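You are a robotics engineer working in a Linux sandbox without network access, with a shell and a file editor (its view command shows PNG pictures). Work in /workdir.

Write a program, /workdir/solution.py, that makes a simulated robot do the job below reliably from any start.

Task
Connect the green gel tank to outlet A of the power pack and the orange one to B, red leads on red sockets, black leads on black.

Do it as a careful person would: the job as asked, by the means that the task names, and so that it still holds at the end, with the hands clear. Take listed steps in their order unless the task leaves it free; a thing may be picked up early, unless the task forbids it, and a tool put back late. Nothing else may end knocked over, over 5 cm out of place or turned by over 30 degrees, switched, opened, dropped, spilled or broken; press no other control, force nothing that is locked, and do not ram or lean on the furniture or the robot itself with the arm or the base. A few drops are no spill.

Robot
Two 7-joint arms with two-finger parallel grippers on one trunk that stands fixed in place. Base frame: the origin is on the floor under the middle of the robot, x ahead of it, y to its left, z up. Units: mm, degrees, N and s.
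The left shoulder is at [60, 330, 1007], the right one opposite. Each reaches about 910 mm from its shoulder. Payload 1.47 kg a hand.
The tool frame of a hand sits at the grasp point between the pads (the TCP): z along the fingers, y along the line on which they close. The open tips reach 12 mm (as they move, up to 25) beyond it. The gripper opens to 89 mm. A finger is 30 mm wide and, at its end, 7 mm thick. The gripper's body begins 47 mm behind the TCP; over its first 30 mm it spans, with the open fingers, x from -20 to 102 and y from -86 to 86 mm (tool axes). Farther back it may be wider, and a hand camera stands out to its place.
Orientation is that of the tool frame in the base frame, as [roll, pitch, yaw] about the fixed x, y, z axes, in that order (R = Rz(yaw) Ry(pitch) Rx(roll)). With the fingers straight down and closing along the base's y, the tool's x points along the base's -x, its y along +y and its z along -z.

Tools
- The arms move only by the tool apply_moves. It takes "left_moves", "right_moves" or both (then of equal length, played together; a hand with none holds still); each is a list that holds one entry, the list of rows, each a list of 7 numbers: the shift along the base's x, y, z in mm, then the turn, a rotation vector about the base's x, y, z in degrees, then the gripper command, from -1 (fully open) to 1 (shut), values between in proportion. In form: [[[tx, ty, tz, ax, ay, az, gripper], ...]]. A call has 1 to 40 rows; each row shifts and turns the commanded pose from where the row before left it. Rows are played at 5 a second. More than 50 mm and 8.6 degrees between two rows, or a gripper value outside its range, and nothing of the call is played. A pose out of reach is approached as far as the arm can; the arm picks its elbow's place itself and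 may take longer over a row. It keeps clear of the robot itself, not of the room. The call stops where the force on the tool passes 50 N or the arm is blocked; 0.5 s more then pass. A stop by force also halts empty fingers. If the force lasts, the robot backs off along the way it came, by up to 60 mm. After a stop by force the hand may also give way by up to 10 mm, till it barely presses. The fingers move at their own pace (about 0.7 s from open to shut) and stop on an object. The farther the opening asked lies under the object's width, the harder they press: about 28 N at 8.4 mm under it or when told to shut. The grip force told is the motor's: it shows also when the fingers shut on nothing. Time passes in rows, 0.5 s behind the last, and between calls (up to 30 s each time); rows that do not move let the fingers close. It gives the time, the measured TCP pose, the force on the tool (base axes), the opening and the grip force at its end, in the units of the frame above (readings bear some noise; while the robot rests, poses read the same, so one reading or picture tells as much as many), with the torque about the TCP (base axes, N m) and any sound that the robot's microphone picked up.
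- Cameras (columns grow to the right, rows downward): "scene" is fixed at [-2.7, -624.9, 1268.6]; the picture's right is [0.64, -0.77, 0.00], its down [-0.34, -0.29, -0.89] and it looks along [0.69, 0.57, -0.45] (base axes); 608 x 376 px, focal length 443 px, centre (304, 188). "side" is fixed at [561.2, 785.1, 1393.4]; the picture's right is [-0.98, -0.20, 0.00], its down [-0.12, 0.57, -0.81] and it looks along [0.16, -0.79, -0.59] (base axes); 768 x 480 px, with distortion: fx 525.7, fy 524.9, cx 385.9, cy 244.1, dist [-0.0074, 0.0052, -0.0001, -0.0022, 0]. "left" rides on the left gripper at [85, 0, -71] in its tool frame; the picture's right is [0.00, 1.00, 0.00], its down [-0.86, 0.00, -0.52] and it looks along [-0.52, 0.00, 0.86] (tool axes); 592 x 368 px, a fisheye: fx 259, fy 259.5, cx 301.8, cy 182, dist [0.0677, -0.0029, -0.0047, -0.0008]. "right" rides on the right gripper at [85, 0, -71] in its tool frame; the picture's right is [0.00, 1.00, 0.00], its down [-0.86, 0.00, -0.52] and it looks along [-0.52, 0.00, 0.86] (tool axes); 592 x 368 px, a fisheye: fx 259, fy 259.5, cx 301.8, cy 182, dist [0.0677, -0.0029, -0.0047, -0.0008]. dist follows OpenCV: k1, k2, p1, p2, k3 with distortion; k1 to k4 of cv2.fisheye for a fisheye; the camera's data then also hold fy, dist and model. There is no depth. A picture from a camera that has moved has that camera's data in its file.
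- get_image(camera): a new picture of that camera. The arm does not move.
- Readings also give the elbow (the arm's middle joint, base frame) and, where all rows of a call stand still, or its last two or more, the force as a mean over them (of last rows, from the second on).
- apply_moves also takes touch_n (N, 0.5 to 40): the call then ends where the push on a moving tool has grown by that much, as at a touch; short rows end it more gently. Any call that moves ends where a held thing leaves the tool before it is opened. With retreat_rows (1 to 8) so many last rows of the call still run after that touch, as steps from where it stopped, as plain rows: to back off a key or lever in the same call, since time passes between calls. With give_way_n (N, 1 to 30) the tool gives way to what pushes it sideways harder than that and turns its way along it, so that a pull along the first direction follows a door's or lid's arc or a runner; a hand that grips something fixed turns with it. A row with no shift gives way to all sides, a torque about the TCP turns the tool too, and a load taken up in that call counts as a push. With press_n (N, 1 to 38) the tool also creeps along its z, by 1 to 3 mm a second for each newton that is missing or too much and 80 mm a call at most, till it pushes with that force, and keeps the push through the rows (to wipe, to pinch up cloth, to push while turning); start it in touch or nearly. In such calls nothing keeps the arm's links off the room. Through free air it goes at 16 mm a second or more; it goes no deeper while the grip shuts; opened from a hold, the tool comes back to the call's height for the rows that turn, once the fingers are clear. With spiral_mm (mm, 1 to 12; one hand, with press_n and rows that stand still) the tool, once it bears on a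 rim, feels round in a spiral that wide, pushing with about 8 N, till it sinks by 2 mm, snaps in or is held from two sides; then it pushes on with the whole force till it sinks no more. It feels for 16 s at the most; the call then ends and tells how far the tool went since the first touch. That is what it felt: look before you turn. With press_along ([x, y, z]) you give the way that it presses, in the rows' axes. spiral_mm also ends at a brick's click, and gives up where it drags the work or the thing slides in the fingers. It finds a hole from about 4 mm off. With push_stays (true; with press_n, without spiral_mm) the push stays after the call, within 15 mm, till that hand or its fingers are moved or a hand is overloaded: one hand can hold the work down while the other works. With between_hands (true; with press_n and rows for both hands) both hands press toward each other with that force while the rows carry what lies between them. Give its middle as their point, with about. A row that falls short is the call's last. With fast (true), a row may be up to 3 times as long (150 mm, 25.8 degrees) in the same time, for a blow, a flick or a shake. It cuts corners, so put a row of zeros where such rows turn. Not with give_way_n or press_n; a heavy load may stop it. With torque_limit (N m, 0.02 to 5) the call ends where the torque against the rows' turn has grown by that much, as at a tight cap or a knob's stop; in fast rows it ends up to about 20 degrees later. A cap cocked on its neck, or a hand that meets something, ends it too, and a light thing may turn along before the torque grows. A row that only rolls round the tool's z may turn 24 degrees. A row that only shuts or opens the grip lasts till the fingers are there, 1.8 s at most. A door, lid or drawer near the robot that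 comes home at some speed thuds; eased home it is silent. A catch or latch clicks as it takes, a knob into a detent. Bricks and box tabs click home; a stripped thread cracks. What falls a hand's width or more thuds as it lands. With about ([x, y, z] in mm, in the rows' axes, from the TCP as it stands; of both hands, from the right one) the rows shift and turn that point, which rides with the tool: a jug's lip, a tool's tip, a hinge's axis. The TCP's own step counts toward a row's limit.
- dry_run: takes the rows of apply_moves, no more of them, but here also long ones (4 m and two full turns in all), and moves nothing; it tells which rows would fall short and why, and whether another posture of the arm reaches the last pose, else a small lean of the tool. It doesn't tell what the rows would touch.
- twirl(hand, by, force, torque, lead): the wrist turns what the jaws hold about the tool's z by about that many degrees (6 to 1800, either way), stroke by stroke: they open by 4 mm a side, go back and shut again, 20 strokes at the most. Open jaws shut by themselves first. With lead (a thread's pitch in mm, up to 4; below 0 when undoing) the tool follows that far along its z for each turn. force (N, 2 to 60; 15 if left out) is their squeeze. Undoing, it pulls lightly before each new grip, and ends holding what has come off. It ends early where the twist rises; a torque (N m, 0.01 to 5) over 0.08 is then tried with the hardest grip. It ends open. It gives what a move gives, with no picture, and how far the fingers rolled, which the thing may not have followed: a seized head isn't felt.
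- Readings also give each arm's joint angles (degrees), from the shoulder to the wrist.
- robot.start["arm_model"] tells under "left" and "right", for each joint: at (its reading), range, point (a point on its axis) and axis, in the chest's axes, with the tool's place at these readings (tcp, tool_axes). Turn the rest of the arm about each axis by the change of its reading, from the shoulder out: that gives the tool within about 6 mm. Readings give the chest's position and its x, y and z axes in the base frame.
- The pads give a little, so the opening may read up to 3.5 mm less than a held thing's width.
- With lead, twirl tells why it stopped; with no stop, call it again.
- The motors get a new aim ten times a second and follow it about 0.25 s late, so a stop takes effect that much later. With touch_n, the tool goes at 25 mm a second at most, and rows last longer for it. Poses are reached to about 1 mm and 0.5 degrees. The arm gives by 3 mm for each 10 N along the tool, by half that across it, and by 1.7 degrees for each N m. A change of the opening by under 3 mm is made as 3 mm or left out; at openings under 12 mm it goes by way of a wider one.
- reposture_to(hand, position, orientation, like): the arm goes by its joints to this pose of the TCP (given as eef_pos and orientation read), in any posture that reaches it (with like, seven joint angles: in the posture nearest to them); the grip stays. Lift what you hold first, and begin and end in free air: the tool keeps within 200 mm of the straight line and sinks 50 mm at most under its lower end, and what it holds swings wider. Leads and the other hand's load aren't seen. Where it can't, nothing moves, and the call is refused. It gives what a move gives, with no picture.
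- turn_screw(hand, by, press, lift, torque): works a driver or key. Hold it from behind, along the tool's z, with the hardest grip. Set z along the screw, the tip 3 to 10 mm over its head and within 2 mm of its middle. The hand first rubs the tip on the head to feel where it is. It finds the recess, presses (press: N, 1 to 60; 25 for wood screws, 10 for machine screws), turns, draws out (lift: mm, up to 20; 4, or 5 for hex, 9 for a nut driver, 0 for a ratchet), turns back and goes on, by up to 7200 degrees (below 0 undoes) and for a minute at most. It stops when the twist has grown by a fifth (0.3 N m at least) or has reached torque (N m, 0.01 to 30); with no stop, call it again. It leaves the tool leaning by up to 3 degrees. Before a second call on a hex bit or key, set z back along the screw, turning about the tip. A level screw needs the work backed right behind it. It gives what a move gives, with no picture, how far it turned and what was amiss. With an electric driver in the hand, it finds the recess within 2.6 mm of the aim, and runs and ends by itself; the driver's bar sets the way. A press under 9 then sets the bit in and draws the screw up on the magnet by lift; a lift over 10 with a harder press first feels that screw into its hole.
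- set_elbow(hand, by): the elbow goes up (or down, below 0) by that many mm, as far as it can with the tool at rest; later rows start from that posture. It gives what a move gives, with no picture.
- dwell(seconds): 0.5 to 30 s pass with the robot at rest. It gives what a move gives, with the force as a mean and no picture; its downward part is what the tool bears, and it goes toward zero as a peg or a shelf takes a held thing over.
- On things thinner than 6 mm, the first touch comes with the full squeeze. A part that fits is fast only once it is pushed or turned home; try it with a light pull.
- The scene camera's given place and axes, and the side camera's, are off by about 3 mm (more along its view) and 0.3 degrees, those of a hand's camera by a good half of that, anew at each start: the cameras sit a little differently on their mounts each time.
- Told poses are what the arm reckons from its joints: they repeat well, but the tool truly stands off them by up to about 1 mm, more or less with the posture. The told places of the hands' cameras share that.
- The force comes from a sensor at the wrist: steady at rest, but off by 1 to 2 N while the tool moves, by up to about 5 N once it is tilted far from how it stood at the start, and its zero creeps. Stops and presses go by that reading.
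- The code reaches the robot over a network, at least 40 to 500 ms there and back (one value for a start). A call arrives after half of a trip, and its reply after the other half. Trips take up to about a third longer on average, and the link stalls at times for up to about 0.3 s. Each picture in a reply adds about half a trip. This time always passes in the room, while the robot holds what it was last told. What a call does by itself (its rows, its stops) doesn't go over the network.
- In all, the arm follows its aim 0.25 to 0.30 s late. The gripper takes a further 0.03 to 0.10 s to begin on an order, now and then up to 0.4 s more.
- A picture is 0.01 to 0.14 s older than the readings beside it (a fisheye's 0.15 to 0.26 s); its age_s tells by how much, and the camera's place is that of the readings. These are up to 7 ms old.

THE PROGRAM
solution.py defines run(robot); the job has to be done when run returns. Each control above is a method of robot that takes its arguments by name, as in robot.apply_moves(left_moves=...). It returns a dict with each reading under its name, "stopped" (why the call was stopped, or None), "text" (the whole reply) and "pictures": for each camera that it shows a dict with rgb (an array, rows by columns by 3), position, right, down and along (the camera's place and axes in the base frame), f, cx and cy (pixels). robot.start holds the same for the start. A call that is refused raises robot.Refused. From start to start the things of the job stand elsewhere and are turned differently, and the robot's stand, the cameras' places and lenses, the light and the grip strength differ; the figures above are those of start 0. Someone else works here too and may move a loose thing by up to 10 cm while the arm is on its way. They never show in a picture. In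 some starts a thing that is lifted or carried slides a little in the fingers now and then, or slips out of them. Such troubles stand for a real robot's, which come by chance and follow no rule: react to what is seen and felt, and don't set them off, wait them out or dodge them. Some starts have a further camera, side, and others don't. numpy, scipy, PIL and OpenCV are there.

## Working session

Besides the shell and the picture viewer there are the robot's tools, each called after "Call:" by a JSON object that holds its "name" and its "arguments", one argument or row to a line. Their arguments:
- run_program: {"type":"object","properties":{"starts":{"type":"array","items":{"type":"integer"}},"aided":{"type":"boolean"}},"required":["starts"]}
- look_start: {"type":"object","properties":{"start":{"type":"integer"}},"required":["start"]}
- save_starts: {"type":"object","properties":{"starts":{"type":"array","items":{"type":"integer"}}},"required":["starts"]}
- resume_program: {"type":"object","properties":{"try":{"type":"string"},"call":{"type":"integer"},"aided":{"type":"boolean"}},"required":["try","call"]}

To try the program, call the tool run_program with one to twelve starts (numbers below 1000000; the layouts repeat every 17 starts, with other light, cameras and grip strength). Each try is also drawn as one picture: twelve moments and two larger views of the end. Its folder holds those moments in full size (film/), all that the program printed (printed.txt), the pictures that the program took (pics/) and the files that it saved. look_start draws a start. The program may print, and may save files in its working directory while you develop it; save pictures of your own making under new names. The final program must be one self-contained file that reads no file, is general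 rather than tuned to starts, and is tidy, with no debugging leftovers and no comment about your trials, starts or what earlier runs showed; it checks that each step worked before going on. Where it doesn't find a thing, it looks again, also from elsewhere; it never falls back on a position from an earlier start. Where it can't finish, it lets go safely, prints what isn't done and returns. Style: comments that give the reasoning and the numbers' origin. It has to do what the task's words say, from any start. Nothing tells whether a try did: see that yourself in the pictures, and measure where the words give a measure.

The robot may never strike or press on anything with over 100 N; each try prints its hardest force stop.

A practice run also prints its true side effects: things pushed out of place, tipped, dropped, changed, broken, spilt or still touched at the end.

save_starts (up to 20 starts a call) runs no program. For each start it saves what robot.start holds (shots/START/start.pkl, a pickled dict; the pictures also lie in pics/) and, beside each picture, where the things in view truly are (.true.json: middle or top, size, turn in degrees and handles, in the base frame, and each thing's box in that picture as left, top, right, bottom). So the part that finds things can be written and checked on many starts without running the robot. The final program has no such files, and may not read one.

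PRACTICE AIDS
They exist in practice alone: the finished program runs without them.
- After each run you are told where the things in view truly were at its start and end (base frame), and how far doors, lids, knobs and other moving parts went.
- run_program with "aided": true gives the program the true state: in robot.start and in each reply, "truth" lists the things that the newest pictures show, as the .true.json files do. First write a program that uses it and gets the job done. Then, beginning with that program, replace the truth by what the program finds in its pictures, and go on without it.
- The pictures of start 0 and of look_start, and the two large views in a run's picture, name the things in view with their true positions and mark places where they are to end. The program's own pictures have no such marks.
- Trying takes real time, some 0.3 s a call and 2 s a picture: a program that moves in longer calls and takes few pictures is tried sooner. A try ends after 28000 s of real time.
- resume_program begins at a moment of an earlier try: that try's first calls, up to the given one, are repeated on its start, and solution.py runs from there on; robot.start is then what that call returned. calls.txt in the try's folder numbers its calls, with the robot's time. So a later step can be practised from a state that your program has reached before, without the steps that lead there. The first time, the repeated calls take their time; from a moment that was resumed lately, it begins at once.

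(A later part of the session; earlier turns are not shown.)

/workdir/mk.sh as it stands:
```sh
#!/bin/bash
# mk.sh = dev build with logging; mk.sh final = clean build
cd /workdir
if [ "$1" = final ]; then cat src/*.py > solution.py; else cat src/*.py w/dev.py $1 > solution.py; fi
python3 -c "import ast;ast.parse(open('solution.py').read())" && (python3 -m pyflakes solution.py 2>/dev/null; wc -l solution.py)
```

Call:
{"name": "resume_program", "arguments": {
  "try": "045_start153002",
  "call": 116,
  "aided": true
}}

```text
start 153002: the program ran to its end; ended at 344 s after 36 calls; force stops 0; side effects: none; picture: runs/048_start153002/film.png
truly, at the start (base frame, mm): red lead middle [787.0, 304.0, 743.0]; red banana plug middle [637.0, 260.0, 746.0], turned -83.0 degrees; red banana plug middle [636.0, 300.0, 746.0], turned -87.0 degrees; black lead middle [728.0, 312.0, 744.0]; black banana plug middle [575.0, 343.0, 746.0], turned -112.0 degrees; black banana plug middle [593.0, 387.0, 746.0], turned -110.0 degrees; black lead middle [777.0, -348.0, 742.0]; black banana plug middle [640.0, -276.0, 746.0], turned -109.0 degrees; black banana plug middle [625.0, -318.0, 746.0], turned -109.0 degrees; red lead middle [711.0, -502.0, 727.0]; red banana plug middle [588.0, -416.0, 746.0], turned -121.0 degrees; red banana plug middle [565.0, -455.0, 746.0], turned -121.0 degrees; electrophoresis tank middle [670.0, 157.0, 780.0], turned -179.0 degrees; gel power pack middle [727.0, -13.0, 787.0], turned -88.0 degrees
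truly, at the end (base frame, mm): red lead middle [561.0, 140.0, 807.0]; red banana plug middle [595.0, 156.0, 834.0], turned -160.0 degrees; red banana plug middle [638.0, 10.0, 780.0], turned -86.0 degrees; black lead middle [566.0, 201.0, 780.0]; black banana plug middle [667.0, 308.0, 749.0], turned -50.0 degrees; black banana plug middle [646.0, 309.0, 746.0], turned 133.0 degrees; black lead middle [777.0, -348.0, 742.0]; black banana plug middle [640.0, -276.0, 746.0], turned -109.0 degrees; black banana plug middle [625.0, -318.0, 746.0], turned -109.0 degrees; red lead middle [711.0, -502.0, 727.0]; red banana plug middle [588.0, -416.0, 746.0], turned -121.0 degrees; red banana plug middle [565.0, -455.0, 746.0], turned -121.0 degrees; electrophoresis tank middle [666.0, -187.0, 780.0], turned -179.0 degrees; electrophoresis tank middle [670.0, 157.0, 780.0], turned -179.0 degrees; gel power pack middle [727.0, -13.0, 787.0], turned -88.0 degrees
{Socket(tank='green', colour='red', on_pack=False)}
True
```

Call:
{"name": "resume_program", "arguments": {
  "try": "045_start153008",
  "call": 397,
  "aided": true
}}

```text
start 153008: the program ran to its end; ended at 955 s after 33 calls; force stops 0; side effects: none; picture: runs/049_start153008/film.png
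truly, at the start (base frame, mm): red lead middle [719.0, 261.0, 742.0]; red banana plug middle [565.0, 272.0, 746.0], turned -102.0 degrees; red banana plug middle [575.0, 316.0, 746.0], turned -102.0 degrees; black lead middle [754.0, 325.0, 742.0]; black banana plug middle [606.0, 367.0, 746.0], turned -114.0 degrees; black banana plug middle [624.0, 408.0, 746.0], turned -114.0 degrees; black lead middle [766.0, -288.0, 743.0]; black banana plug middle [613.0, -307.0, 746.0], turned -74.0 degrees; black banana plug middle [625.0, -351.0, 746.0], turned -74.0 degrees; red lead middle [719.0, -368.0, 742.0]; red banana plug middle [569.0, -405.0, 746.0], turned -68.0 degrees; red banana plug middle [586.0, -447.0, 746.0], turned -68.0 degrees; electrophoresis tank middle [643.0, 170.0, 781.0], turned -175.0 degrees; gel power pack middle [725.0, -20.0, 787.0], turned -90.0 degrees
truly, at the end (base frame, mm): red lead middle [574.0, 95.0, 796.0]; red banana plug middle [569.0, 163.0, 834.0], turned -142.0 degrees; red banana plug middle [637.0, 6.0, 780.0], turned 90.0 degrees; black lead middle [620.0, 163.0, 813.0]; black banana plug middle [637.0, 48.0, 780.0], turned 90.0 degrees; black banana plug middle [719.0, 175.0, 834.0], turned -151.0 degrees; black lead middle [643.0, -131.0, 782.0]; black banana plug middle [734.0, -213.0, 834.0], turned -54.0 degrees; black banana plug middle [636.0, -46.0, 780.0], turned 90.0 degrees; red lead middle [719.0, -368.0, 742.0]; red banana plug middle [569.0, -405.0, 746.0], turned -68.0 degrees; red banana plug middle [586.0, -447.0, 746.0], turned -68.0 degrees; electrophoresis tank middle [644.0, 169.0, 780.0], turned -176.0 degrees; electrophoresis tank middle [659.0, -206.0, 780.0], turned 175.0 degrees; gel power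 pack middle [725.0, -20.0, 787.0], turned -90.0 degrees
truly, parts that move: tip box lid turns from 0 (shut) to 110 (open) degrees: -0 at the start, -0 to -0 on the way, -0 at the end
True
```

```bash
cd /workdir; for d in runs/047_* runs/048_* runs/049_*; do echo $d; grep -E "!!|lean|hold_pack|snap|push_stays" $d/log.txt | sed -E 's/ +/ /g' | cut -c1-170; done
```

```text
runs/047_start153004
 m314 r t818 3 [628.3 -47.4 803.4] F [-3.4 0.2 -2.1] w 11.1 J [ 15 50 16 72 -9 67 -151] lean8 
> hold_pack left (orange black True) call 314
 m319 l t832 10 [745.8 15.9 862.1] F [ 9. 0.2 23.2] w 0.0 J [ 6 47 22 84 22 21 -57] push_stays 
 m320 r t834 3 [630. -47.6 803.5] F [-7.2 -1. 1.8] w 11.1 O [ 9.9 -0.3 23.2] [745.8 15.8 862.1] J [ 15 50 16 70 -9 68 -151] lean8 
 m321 r t835 3 [630.9 -47.5 803.3] F [-4.9 0.2 -1.4] w 11.1 O [ 9.1 0.1 23.3] [745.8 15.8 862.1] J [ 15 50 16 71 -10 68 -151] lean8 
 m322 r t837 3 [634.1 -47.2 803.3] F [-7. 0.1 -0.2] w 11.1 O [ 9.7 -0.1 23.3] [745.7 15.8 862.1] J [ 15 51 16 69 -10 69 -151] lean8 
 m323 r t839 3 [634.6 -47.3 803.3] F [-10.7 0. 1.2] w 11.1 O [ 9.7 -0.1 22.8] [745.7 15.8 862.1] J [ 15 51 16 69 -10 69 -151] lean8 
 m324 r t840 3 [634.9 -47.3 803.5] F [-11.2 -0.3 -0.5] w 11.1 O [ 9. 0. 23.2] [745.7 15.7 862.1] J [ 15 52 16 68 -10 69 -151] lean8 
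 m325 r t842 3 [635.9 -47.4 803.6] F [-15.4 0.3 -0.1] w 11.1 O [10.2 -0.4 22.6] [745.6 15.7 862.1] J [ 15 52 16 68 -10 69 -151] lean8 
 m326 r t844 3 [638.9 -47.3 803.2] F [-15.6 -0.8 1.4] w 11.1 O [ 7.6 0.8 24. ] [745.5 15.7 862.1] J [ 15 52 16 68 -10 69 -151] lean8 snap
 m327 r t845 3 [638.8 -47.3 803.5] F [-2.6 1.3 0.7] w 11.1 O [ 8. 0.5 23.9] [745.5 15.6 862.1] J [ 15 52 16 66 -10 70 -151] lean8 
 m328 r t847 3 [638.5 -47.4 803.5] F [ 3.2 2.3 -2.2] w 11.1 O [ 8.4 0.1 23.6] [745.5 15.6 862.1] J [ 15 52 16 66 -10 70 -151] lean8 
m329 r t849 1 [638.4 -47.6 804. ] F [-0.5 -0.1 -0.2] w 21.9 O [ 8.5 0.2 23.4] [745.4 15.6 862.1] J [ 15 52 16 67 -10 70 -151] lean8 
runs/048_start153002
> hold_pack right (green red True) call 127
 m132 r t308 10 [744. -46. 861.7] F [ 7.5 -0.3 24.3] w 0.0 J [ 14 43 7 85 45 26 -73] push_stays 
 m133 l t309 3 [621.5 8. 805.3] F [-5.3 0.6 -0.2] w 11.2 O [ 7.6 -0.3 24.4] [744. -46. 861.7] J [ 7 54 36 71 -28 68 -135] lean4 
 m134 l t310 3 [622.1 7.9 805.1] F [-8.6 0.5 0.2] w 11.2 O [ 7.9 -0.1 24.1] [744. -46. 861.7] J [ 7 55 36 70 -28 68 -135] lean4 
 m135 l t312 3 [624. 8.3 804.8] F [-7. -2.6 -2.5] w 11.2 O [ 7.6 -0.3 24.3] [744. -46. 861.7] J [ 7 55 36 70 -28 68 -135] lean4 
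 m136 l t313 3 [625.8 8.5 804.9] F [-12. -0.5 -0.4] w 11.2 O [ 8.2 0. 24. ] [744. -46. 861.7] J [ 7 55 36 69 -28 68 -135] lean4 
 m137 l t314 3 [626. 8.2 805. ] F [-16.4 2.3 1.9] w 11.2 O [ 8.4 0.1 23.8] [744. -46. 861.7] J [ 7 56 36 68 -28 69 -135] lean4 
 m138 l t315 3 [626.6 8.3 804.5] F [-16. -1.5 -0.6] w 11.2 O [ 8.1 0. 24.1] [744. -46. 861.7] J [ 7 55 36 69 -29 68 -135] lean4 
 m139 l t316 3 [627. 8.1 804.8] F [-18.7 0.7 1.3] w 11.2 O [ 8.5 0.1 23.7] [744. -46. 861.7] J [ 7 56 36 68 -28 69 -135] lean4 
 m140 l t318 3 [627.3 7.9 804.6] F [-21.3 0.5 0.3] w 11.2 O [ 8.6 0.1 23.7] [744. -46. 861.7] J [ 7 56 36 69 -28 68 -135] lean4 
 m141 l t319 3 [627.8 8.3 804.3] F [-22.2 -1.3 -0.9] w 11.2 O [ 8.7 0.2 23.7] [744. -46. 861.7] J [ 7 55 36 69 -29 68 -135] lean4 
 m142 l t320 3 [631.9 9.4 804.1] F [-19.7 -3.4 -3.8] w 11.2 O [ 6.8 -0.4 24.1] [743.6 -45.9 861.7] J [ 7 56 36 68 -29 68 -136] lean4 snap
 m143 l t321 4 [633.4 9.2 804.4] F [ 1.9 -2.1 -0.8] w 11.2 O [ 7.6 0. 24.3] [743.6 -45.9 861.7] J [ 7 56 36 68 -28 69 -136] lean4 
 m144 l t323 3 [633.5 9. 804.5] F [-0.9 1.8 -0.7] w 11.2 O [ 7.6 -0.1 24.4] [743.6 -45.9 861.7] J [ 8 56 35 67 -28 69 -136] lean4 
m145 l t324 1 [633.3 7.8 804.9] F [-0.1 -0.1 -0.1] w 22.0 O [ 7.6 -0.1 24.3] [743.6 -45.9 861.7] J [ 8 57 35 66 -28 70 -136] lean4 
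runs/049_start153008
 m409 r t907 3 [620.1 -46.9 797.3] F [-3. 0.6 -0.4] w 10.8 J [ 17 48 13 75 -7 65 -151] lean8 
> hold_pack left (orange black True) call 409
 m414 l t920 10 [744. 12.9 862.9] F [ 8.6 -0.4 23.3] w 0.0 J [ 7 46 20 83 24 21 -58] push_stays 
 m415 r t921 3 [622.4 -46.5 797.5] F [-3.1 1. 0.1] w 10.8 O [ 8.8 -0.4 23.4] [744. 12.9 862.9] J [ 17 48 13 74 -7 66 -151] lean8 
 m416 r t922 3 [624.7 -46.2 797.5] F [-4.5 -0.2 0.4] w 10.8 O [ 9.1 -0.4 23.2] [744. 12.9 862.9] J [ 17 49 13 72 -7 67 -151] lean8 
 m417 r t924 3 [626. -46.5 797.4] F [-7.8 -0.6 3. ] w 10.8 O [ 9.1 -0.5 23.2] [744. 12.9 862.9] J [ 17 50 13 72 -7 67 -151] lean8 
 m418 r t925 3 [626. -46.7 797.3] F [-7.7 0.1 0.3] w 10.8 O [ 8.9 -0.3 23.4] [744. 12.9 862.9] J [ 17 50 13 72 -7 66 -151] lean8 
 m419 r t927 3 [626.4 -46.5 797.4] F [-10. 0.7 -0.3] w 10.8 O [ 9. -0.5 23. ] [744. 12.9 862.9] J [ 17 50 13 72 -7 66 -151] lean8 
 m420 r t928 3 [629.1 -47. 797.2] F [-10. 1.7 -1.5] w 10.8 O [ 9.8 -0.8 22.7] [744. 12.9 862.9] J [ 17 50 13 71 -7 66 -151] lean8 
 m421 r t930 3 [631. -46.7 797.3] F [-22.5 -1.6 3.2] w 10.8 O [10.1 -0.7 22.5] [744. 12.9 862.9] J [ 17 50 13 72 -7 66 -151] lean8 snap
 m422 r t931 3 [631. -47.2 797.3] F [ 5.4 1.8 -5.5] w 10.8 O [ 8. 0.1 23.7] [743.9 12.9 862.9] J [ 17 49 13 73 -7 65 -152] lean8 
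 m423 r t932 3 [630.7 -46.8 797.7] F [-2.5 -2.6 2.4] w 11.2 O [ 7.6 0. 23.8] [743.9 12.9 862.9] J [ 17 50 13 71 -7 67 -151] lean8 
m424 r t934 1 [630.7 -45.3 798.1] F [-1.4 1.3 1.8] w 21.6 O [ 8.4 0. 23.2] [743.9 12.9 862.9] J [ 17 51 13 70 -7 68 -151] lean8 
```

```bash
cd /workdir && cat src/20_see.py
```

```text
# ---------------------------------------------------------------------------------------- seeing

def finger_points(width):
    """Corners of both fingers' outlines in the tool frame, one array for each finger."""
    return [np.array([(sx * half, side * (width / 2 + y), z) for z, reach, half in FINGER
                      for y in (0, reach) for sx in (-1, 1)]) for side in (-1, 1)]


class View:
    """A hand camera's picture with its fisheye model."""

    def __init__(self, picture, mount, shift, width):
        """`mount` is the camera's told place and axes on the tool, `shift` what it is off by."""
        self.eye = np.array(picture['position'], float)
        self.axes = np.column_stack([picture[k] for k in ('right', 'down', 'along')])
        self.focal = np.array([picture['f'], picture.get('fy', picture['f'])])
        self.centre = np.array([picture['cx'], picture['cy']])
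        self.dist = np.array(picture['dist'], float)
        self.tool = self.axes @ mount[1].T
        self.tcp = self.eye - self.tool @ mount[0]
        self.eye += self.tool @ shift
        # Table, floor and walls are grey, so the median tint of the picture is the colour cast.
        rgb = np.asarray(picture['rgb'], np.float32)
        lit = rgb[rgb.min(axis=2) > 25]
        self.rgb = rgb / np.median(lit / lit.mean(axis=1, keepdims=True), axis=0)
        # The black fingers look like black plugs, so what they cover counts as unseen.
        self.open = np.ones(rgb.shape[:2], np.uint8)
        for finger in finger_points(width):
            for k in range(0, len(finger) - 4, 4):
                corners = self.pixels(self.tcp + finger[k:k + 8] @ self.tool.T)
                cv2.fillConvexPoly(self.open, cv2.convexHull(np.int32(corners)), 0)
        self.open = cv2.erode(self.open, np.ones((7, 7), np.uint8))     # and 3 px of blur

    def pixels(self, points):
        q = (points - self.eye) @ self.axes
        off = np.hypot(q[..., 0], q[..., 1])
        angle = np.arctan2(off, q[..., 2])
        bent = angle * np.polyval([*self.dist[3::-1], 1], angle ** 2)
        pixels = q[..., :2] * (bent / np.maximum(off, 1e-9))[..., None] * self.focal + self.centre
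        return np.where(angle[..., None] < 1.5, pixels, pixels * 9)     # the model ends near 90 deg

    def onto(self, point, plane, normal):
        """Where the line of sight through `point` meets the plane through `plane`."""
        ray = point - self.eye
        return self.eye + ray * ((plane - self.eye) @ normal) / (ray @ normal)


class Chart:
    """A view redrawn true to scale on a plane, with x down the rows and y along the columns."""

    def __init__(self, view, middle, half, step, axes=(X, Y)):
        self.middle, self.step, self.axes = np.array(middle, float), step, np.array(axes)
        self.half = np.round(np.array(half) / step).astype(int)
        rows, columns = np.mgrid[-self.half[0]:self.half[0] + 1, -self.half[1]:self.half[1] + 1]
        points = self.middle + np.dstack([rows, columns]) * step @ self.axes
        pixels = view.pixels(points).astype(np.float32)
        rgb = cv2.remap(view.rgb, pixels, None, cv2.INTER_CUBIC, borderMode=cv2.BORDER_REPLICATE)
        # The offset keeps the grain in dark parts from showing as colour.
        self.red, self.green, self.blue = np.maximum(rgb, 0).transpose(2, 0, 1) + 6
        rim = np.linalg.norm((pixels - view.centre) / view.focal, axis=2) > 1.12    # lens's edge
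        self.seen = (cv2.remap(view.open, pixels, None, cv2.INTER_NEAREST) > 0) & ~rim

    def darkness(self, widest):
        """0 to 1: how much darker than their surroundings things up to `widest` across are.

        Green is used because red and black leads are equally dark in it."""
        size = int(widest / self.step) | 1
        ground = cv2.morphologyEx(cv2.GaussianBlur(self.green, (0, 0), 1.2 / self.step), cv2.MORPH_CLOSE,
                                  cv2.getStructuringElement(cv2.MORPH_ELLIPSE, (size, size)))
        return np.clip(1 - self.green / ground, 0, 1) * self.seen

    def offsets(self, pattern, turn):
        c, s = np.cos(np.radians(turn)), np.sin(np.radians(turn))
        return pattern[:, :2] @ [[c, s], [-s, c]] / self.step

    def read(self, layer, pattern, pose):
        """The layer's weighted sum under a pattern laid at the given pose."""
        spots = self.half + self.axes @ (pose.at - self.middle) / self.step \
            + self.offsets(pattern, pose.heading)
        return float(map_coordinates(layer, spots.T, order=1) @ pattern[:, 2])

    def response(self, layer, pattern, turn):
        """What `read` gives at every pixel."""
        spots = np.round(self.offsets(pattern, turn)).astype(int)
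        reach = np.abs(spots).max(axis=0)
        kernel = np.zeros(2 * reach + 1, np.float32)
        np.add.at(kernel, tuple((spots + reach).T), pattern[:, 2])
        return cv2.filter2D(np.float32(layer), -1, kernel, borderType=cv2.BORDER_REPLICATE)

    def matches(self, parts, turns=(0,), apart=10):
        """Yields (score, pose) of a thing, the best first.

        Its parts are pairs of layer and pattern.  The weakest part gives the score, so that all
        of them have to be there; all together then settle the pose."""
        best = np.full(self.seen.shape, -np.inf, np.float32)
        best_turn = np.zeros_like(best)
        for turn in turns:
            weakest = np.min([self.response(*part, turn) for part in parts], axis=0)
            best_turn[weakest > best] = turn
            best = np.maximum(best, weakest)

        def pose(x):
            return Pose(self.middle + x[:2] @ self.axes, x[2] if len(turns) > 1 else turns[0])

        while True:
            peak = np.unravel_index(best.argmax(), best.shape)
            start = np.r_[(peak - self.half) * self.step, best_turn[peak]]
            simplex = start + np.vstack([np.zeros(3), np.diag([self.step, self.step, 3])])
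            fit = minimize(lambda x: -sum(self.read(*part, pose(x)) for part in parts), start,
                           method='Nelder-Mead', options={'initial_simplex': simplex, 'maxfev': 200})
            yield float(best[peak]), pose(fit.x)
            cv2.circle(best, (int(peak[1]), int(peak[0])), int(apart / self.step), -9, -1)


def patch(xs, ys, weight, pitch=1.0):
    """Points (x, y, weight) that fill a rectangle and share the weight."""
    x, y = np.meshgrid(*(np.linspace(a, b, int(abs(b - a) / pitch) + 1) for a, b in (xs, ys)))
    return np.column_stack([x.ravel(), y.ravel(), np.full(x.size, weight / x.size)])


def both_sides(xs, ys, weight, pitch=1.0):
    half = patch(xs, ys, weight / 2, pitch)
    return np.vstack([half, half * [1, -1, 1]])


def arc(radii, start, weight, span=60):
    points = [r * toward(a)[:2] for r in radii for a in range(start, start + span, 15)]
    return np.column_stack([points, np.full(len(points), weight / len(points))])


def excess(a, b):
    """By how much one colour channel outweighs another, whatever the brightness."""
    return (a - b) / (a + b)


def lid_pattern():
    """The whole lid, and a 6 mm band on each side of its edge that pins the edge down."""
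    long, wide = TANK_HALF
    parts = [patch((-long, long), (-wide, wide), 0.5, 4)]
    for offset, weight in ((-1, 0.125), (1, -0.125)):
        band = np.array([1, 6]) * offset
        ends = patch(long + band, (-wide, wide), weight / 2, 2)
        parts += [both_sides((-long, long), wide + band, weight, 2), ends, ends * [-1, 1, 1]]
    return np.vstack(parts)


def find_tank(view, colour, middle, half):
    """Score (1: all of it in plain view) and pose of a lid in the plane of `middle`.

    The heading points to the red post."""
    chart = Chart(view, middle, half, 2)
    warm, yellow = excess(chart.red, chart.green), excess(chart.green, chart.blue)
    # The lids reach 0.25 in this measure, their glow on the white pack 0.08.
    tint = np.minimum(warm if colour == 'orange' else -warm, yellow)
    lid = np.clip((tint - 0.12) / 0.05, -1, 1) * chart.seen
    score, tank = next(chart.matches([(lid, lid_pattern())], range(-90, 90, 4)))
    redness = {}
    for heading in (tank.heading, tank.heading + 180):
        post = tank.at + POST_ALONG['red'] * toward(heading) + (POST_TOP - LID_TOP) * UP
        top = Chart(view, post, (9, 9), 1)
        redness[heading] = np.median(excess(top.red, top.green))
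    return score, Pose(tank.at, wrap(max(redness, key=redness.get)))


def find_pack(view, middle, half):
    """Score and pose of the pack's top; the heading points from its face to its back.

    It is known by its vents: six dark lines of 140 mm, from 3 to 53 mm behind the middle."""
    chart = Chart(view, middle, half, 1.25)
    vents = [patch((x - 1, x + 1), (-68, 68), 1 / 6) for x in range(3, 54, 10)]
    ribs = [patch((x - 1, x + 1), (-68, 68), -1 / 7) for x in range(-2, 59, 10)]
    plain = [both_sides((0, 56), (72, 80), -0.15), both_sides((0, 56), (60, 68), 0.15),
             patch((-14, -4), (-68, 68), -0.2), patch((60, 68), (-68, 68), -0.2)]
    return next(chart.matches([(chart.darkness(9), np.vstack(vents + ribs + plain))],
                              np.arange(-45, 46, 1.5)))


def find_edge(view, start, outward):
    """How far the bare table goes on from `start`, up to 300 mm: its shade is even till there."""
    chart = Chart(view, start + 160 * outward, (120, 160), 1, (X, outward))
    # The median along the table's depth leaves only narrow dips of the cables, which are closed.
    shade = grey_closing(np.median(np.log(chart.green), axis=0), 13)
    # Within 10 mm a soft shadow changes the shade by a tenth, the drop to the floor by a half.
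    steps = np.flatnonzero(np.abs(shade[10:] - shade[:-10]) > 0.25)
    return min(steps[0] + 10, 300) if steps.size else 300


# A plug as seen from above, about its middle, with x from the pin to the cable: a dark barrel with
# light flanks that ends at the pin and goes on as a thin cable, and the pin's yellow.
BARREL = np.vstack([patch((-11, 17), (-4.5, 4.5), 1), both_sides((-11, 17), (8, 11), -0.8),
                    both_sides((-26, -15), (3.5, 6), -0.3), patch((20, 40), (-1.5, 1.5), 0.2),
                    both_sides((26, 40), (5, 8), -0.2)])
BRASS = [np.vstack([patch((-27, -15), (-1.2, 1.2), 1), patch((-27, -15), flank, -1)])
         for flank in ((4, 6), (-6, -4))]
CORE = patch((-10, 16), (-4, 4), 1)
FINGER_ROOM = both_sides((-10, 23), (8.5, 19), 1)


def find_plugs(view, middle, half, axes=(X, Y), solid=0.68):
    """The free plugs that lie in a plane through `middle`.

    `solid` is how much of a barrel has to be dark; two cables side by side stay under 0.68."""
    chart = Chart(view, middle, half, 1, axes)
    dark = np.clip((chart.darkness(35) - 0.2) / 0.3, 0, 1)      # a lead gives 0.6, its shadow 0.2
    yellow = np.minimum(chart.red, chart.green) - chart.blue
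    brass = np.clip(yellow / cv2.blur(chart.green, (25, 25)), 0, 0.25) * chart.seen * 6
    parts = [(dark, BARREL)] * 2 + [(brass, pattern) for pattern in BRASS]
    plugs = []
    for count, (score, pose) in enumerate(chart.matches(parts, range(-180, 180, 10), apart=11)):
        if score < 0.2 or count == 40:
            return plugs
        # A pin that points down looks dull, but a clear barrel, which gives 1.1, makes up for it.
        score = max(score, chart.read(dark, BARREL, pose) - 0.5)
        redness = chart.read(excess(chart.red, chart.green), CORE, pose)
        if score > 0.4 and chart.read(dark, CORE, pose) > solid \
                and all(norm(pose.at - p.at) > 9 for p in plugs):
            plugs.append(Plug(*pose, 'red' if redness > 0.25 else 'black', score,
                              chart.read(np.float32(dark > 0.7), FINGER_ROOM, pose)))


def find_hole(view, guess, inward):
    """Score, place and colour of the empty socket near `guess`, on a face square to `inward`.

    Its mouth is a light ring, 2.9 mm in radius, round a dark hole."""
    across = unit(view.tool[:, 1] - inward * (view.tool[:, 1] @ inward))
    chart = Chart(view, guess, (22, 18), 0.3, (np.cross(inward, across), across))
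    light = np.log(cv2.GaussianBlur(chart.green + chart.blue, (0, 0), 1))
    # Every sixth of the ring has to be lighter than both sides of it, which no edge or letter is.
    sixths = [np.vstack([arc([2.6, 2.9, 3.2], start, 1), arc(beside, start, -1)])
              for start in range(0, 360, 60) for beside in ([0.6, 1.2], [4.6, 5.2])]
    score, hole = next(chart.matches([(light, sixth) for sixth in sixths]))
    redness = chart.read(excess(chart.red, chart.green), arc([5, 6], 0, 1, 360), hole)
    return score, hole.at, 'red' if redness > 0.25 else 'black'


def find_tip(view, guess, within):
    """Score and place of the held pin's tip, both it and `guess` in the tool frame, and how long
    a piece of the pin shows before the barrel.

    One view leaves its depth open: it is taken to lie at the guess's tool z."""
    chart = Chart(view, view.tcp + view.tool @ guess, (within + 15, 7), 0.3, view.tool.T[:2])
    brass = excess(np.minimum(chart.red, chart.green), chart.blue)
    end = np.vstack([patch((0.3, 4), (-1, 1), 1, 0.5), patch((-4, -0.3), (-1, 1), -1, 0.5)])
    sides = [np.vstack([patch((1.5, 5), (-1, 1), 1, 0.5), patch((1.5, 5), ys, -1, 0.5)])
             for ys in ((3, 4), (-4, -3))]
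    for score, seen in chart.matches([(brass, part) for part in (end, end, *sides)], apart=2):
        tip = view.tool.T @ (seen.at - view.tcp)
        # The jaws hold the plug in their middle, or beside a cable that they caught with it.
        if abs(tip[1]) < 2.5 and abs(tip[0] - guess[0]) < within or score < 0:
            break
    along = [chart.read(brass, patch((x, x), (-1, 1), 1, 0.5), seen) for x in np.arange(1.5, 18, 0.25)]
    return score, tip, 1.5 + 0.25 * np.sum(np.minimum.accumulate(along) > np.median(along[:10]) / 2)


def find_camera_shift(view, width):
    """Score, and the shift of the camera on its mount that makes it see the fingertips in place.

    A camera sits up to 4 mm off, which would use up the play between the jaws and a plug."""
    middle = np.array([13.8, 0, FINGERTIP])     # of the fingertips' corners on the camera's side
    chart = Chart(view, view.tcp + view.tool @ middle, (9, 22), 0.3, view.tool.T[:2])
    end = np.vstack([patch((-2, -0.3), (2, 5), -1, 0.5), patch((0.3, 2), (2, 5), 1, 0.5)])
    pad = np.vstack([patch((-8, -1), (1, 2.7), -1, 0.5), patch((-8, -1), (-1.3, 0.4), 1, 0.5)])
    edges = [(edge + [0, width / 2, 0]) * [1, side, 1] for edge in (end, pad) for side in (-1, 1)]
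    score, seen = next(chart.matches([(np.log(chart.green), edge) for edge in edges]))
    return score, middle - view.tool.T @ (seen.at - view.tcp)


def nearest_point(*sights):
    """The point nearest to some (eye, point) lines of sight, and by how much they miss it."""
    across = [np.eye(3) - np.outer(p - eye, p - eye) / norm(p - eye) ** 2 for eye, p in sights]
    point = np.linalg.solve(sum(across), sum(m @ eye for m, (eye, _) in zip(across, sights)))
    return point, sum(norm(m @ (point - eye)) for m, (eye, _) in zip(across, sights))


def same_plug(plugs, at):
    """The one that is meant at this place; a plug's shadow may lie nearer, but it scores less."""
    return min(plugs, key=lambda plug: norm(plug.at - at) - 25 * plug.score)


def fit_plug(views, plug):
    """The plug in space, from a view from above and one from aside; None if they do not agree.

    Each view shows it best in a plane that holds its axis and faces the camera.  The axis is where
    the two planes of sight through the plug meet."""
    at, axis = plug.at, toward(plug.heading)
    for _ in range(3):
        sights, normals = [], []
        for view in views:
            axes = np.array([axis, unit(np.cross(at - view.eye, axis))])
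            # From aside, a highlight may cover two fifths of the barrel.
            seen = [other for other in find_plugs(view, at, (70, 70), axes, solid=0.55)
                    if other.colour == plug.colour and abs(other.heading) < 50]
            if not seen:
                return None
            other = same_plug(seen, at)
            sights.append((view.eye, other.at))
            normals.append(np.cross(other.at - view.eye, toward(other.heading)[:2] @ axes))
        at, miss = nearest_point(*sights)
        axis = unit(np.cross(*normals) * (np.cross(*normals) @ axis))
    if miss > 4:
        return None
    return plug._replace(at=at, heading=heading_of(axis), tilt=float(np.degrees(np.arcsin(axis[2]))))
```

```bash
cd /workdir && ./mk.sh final && rm -rf w/src_050 && cp -r src w/src_050 && grep -nE "open\(|pickle|truth|_log|TODO|start [0-9]|trial" solution.py; awk 'length>112' solution.py | wc -l
```

```text
1530 solution.py
0
```

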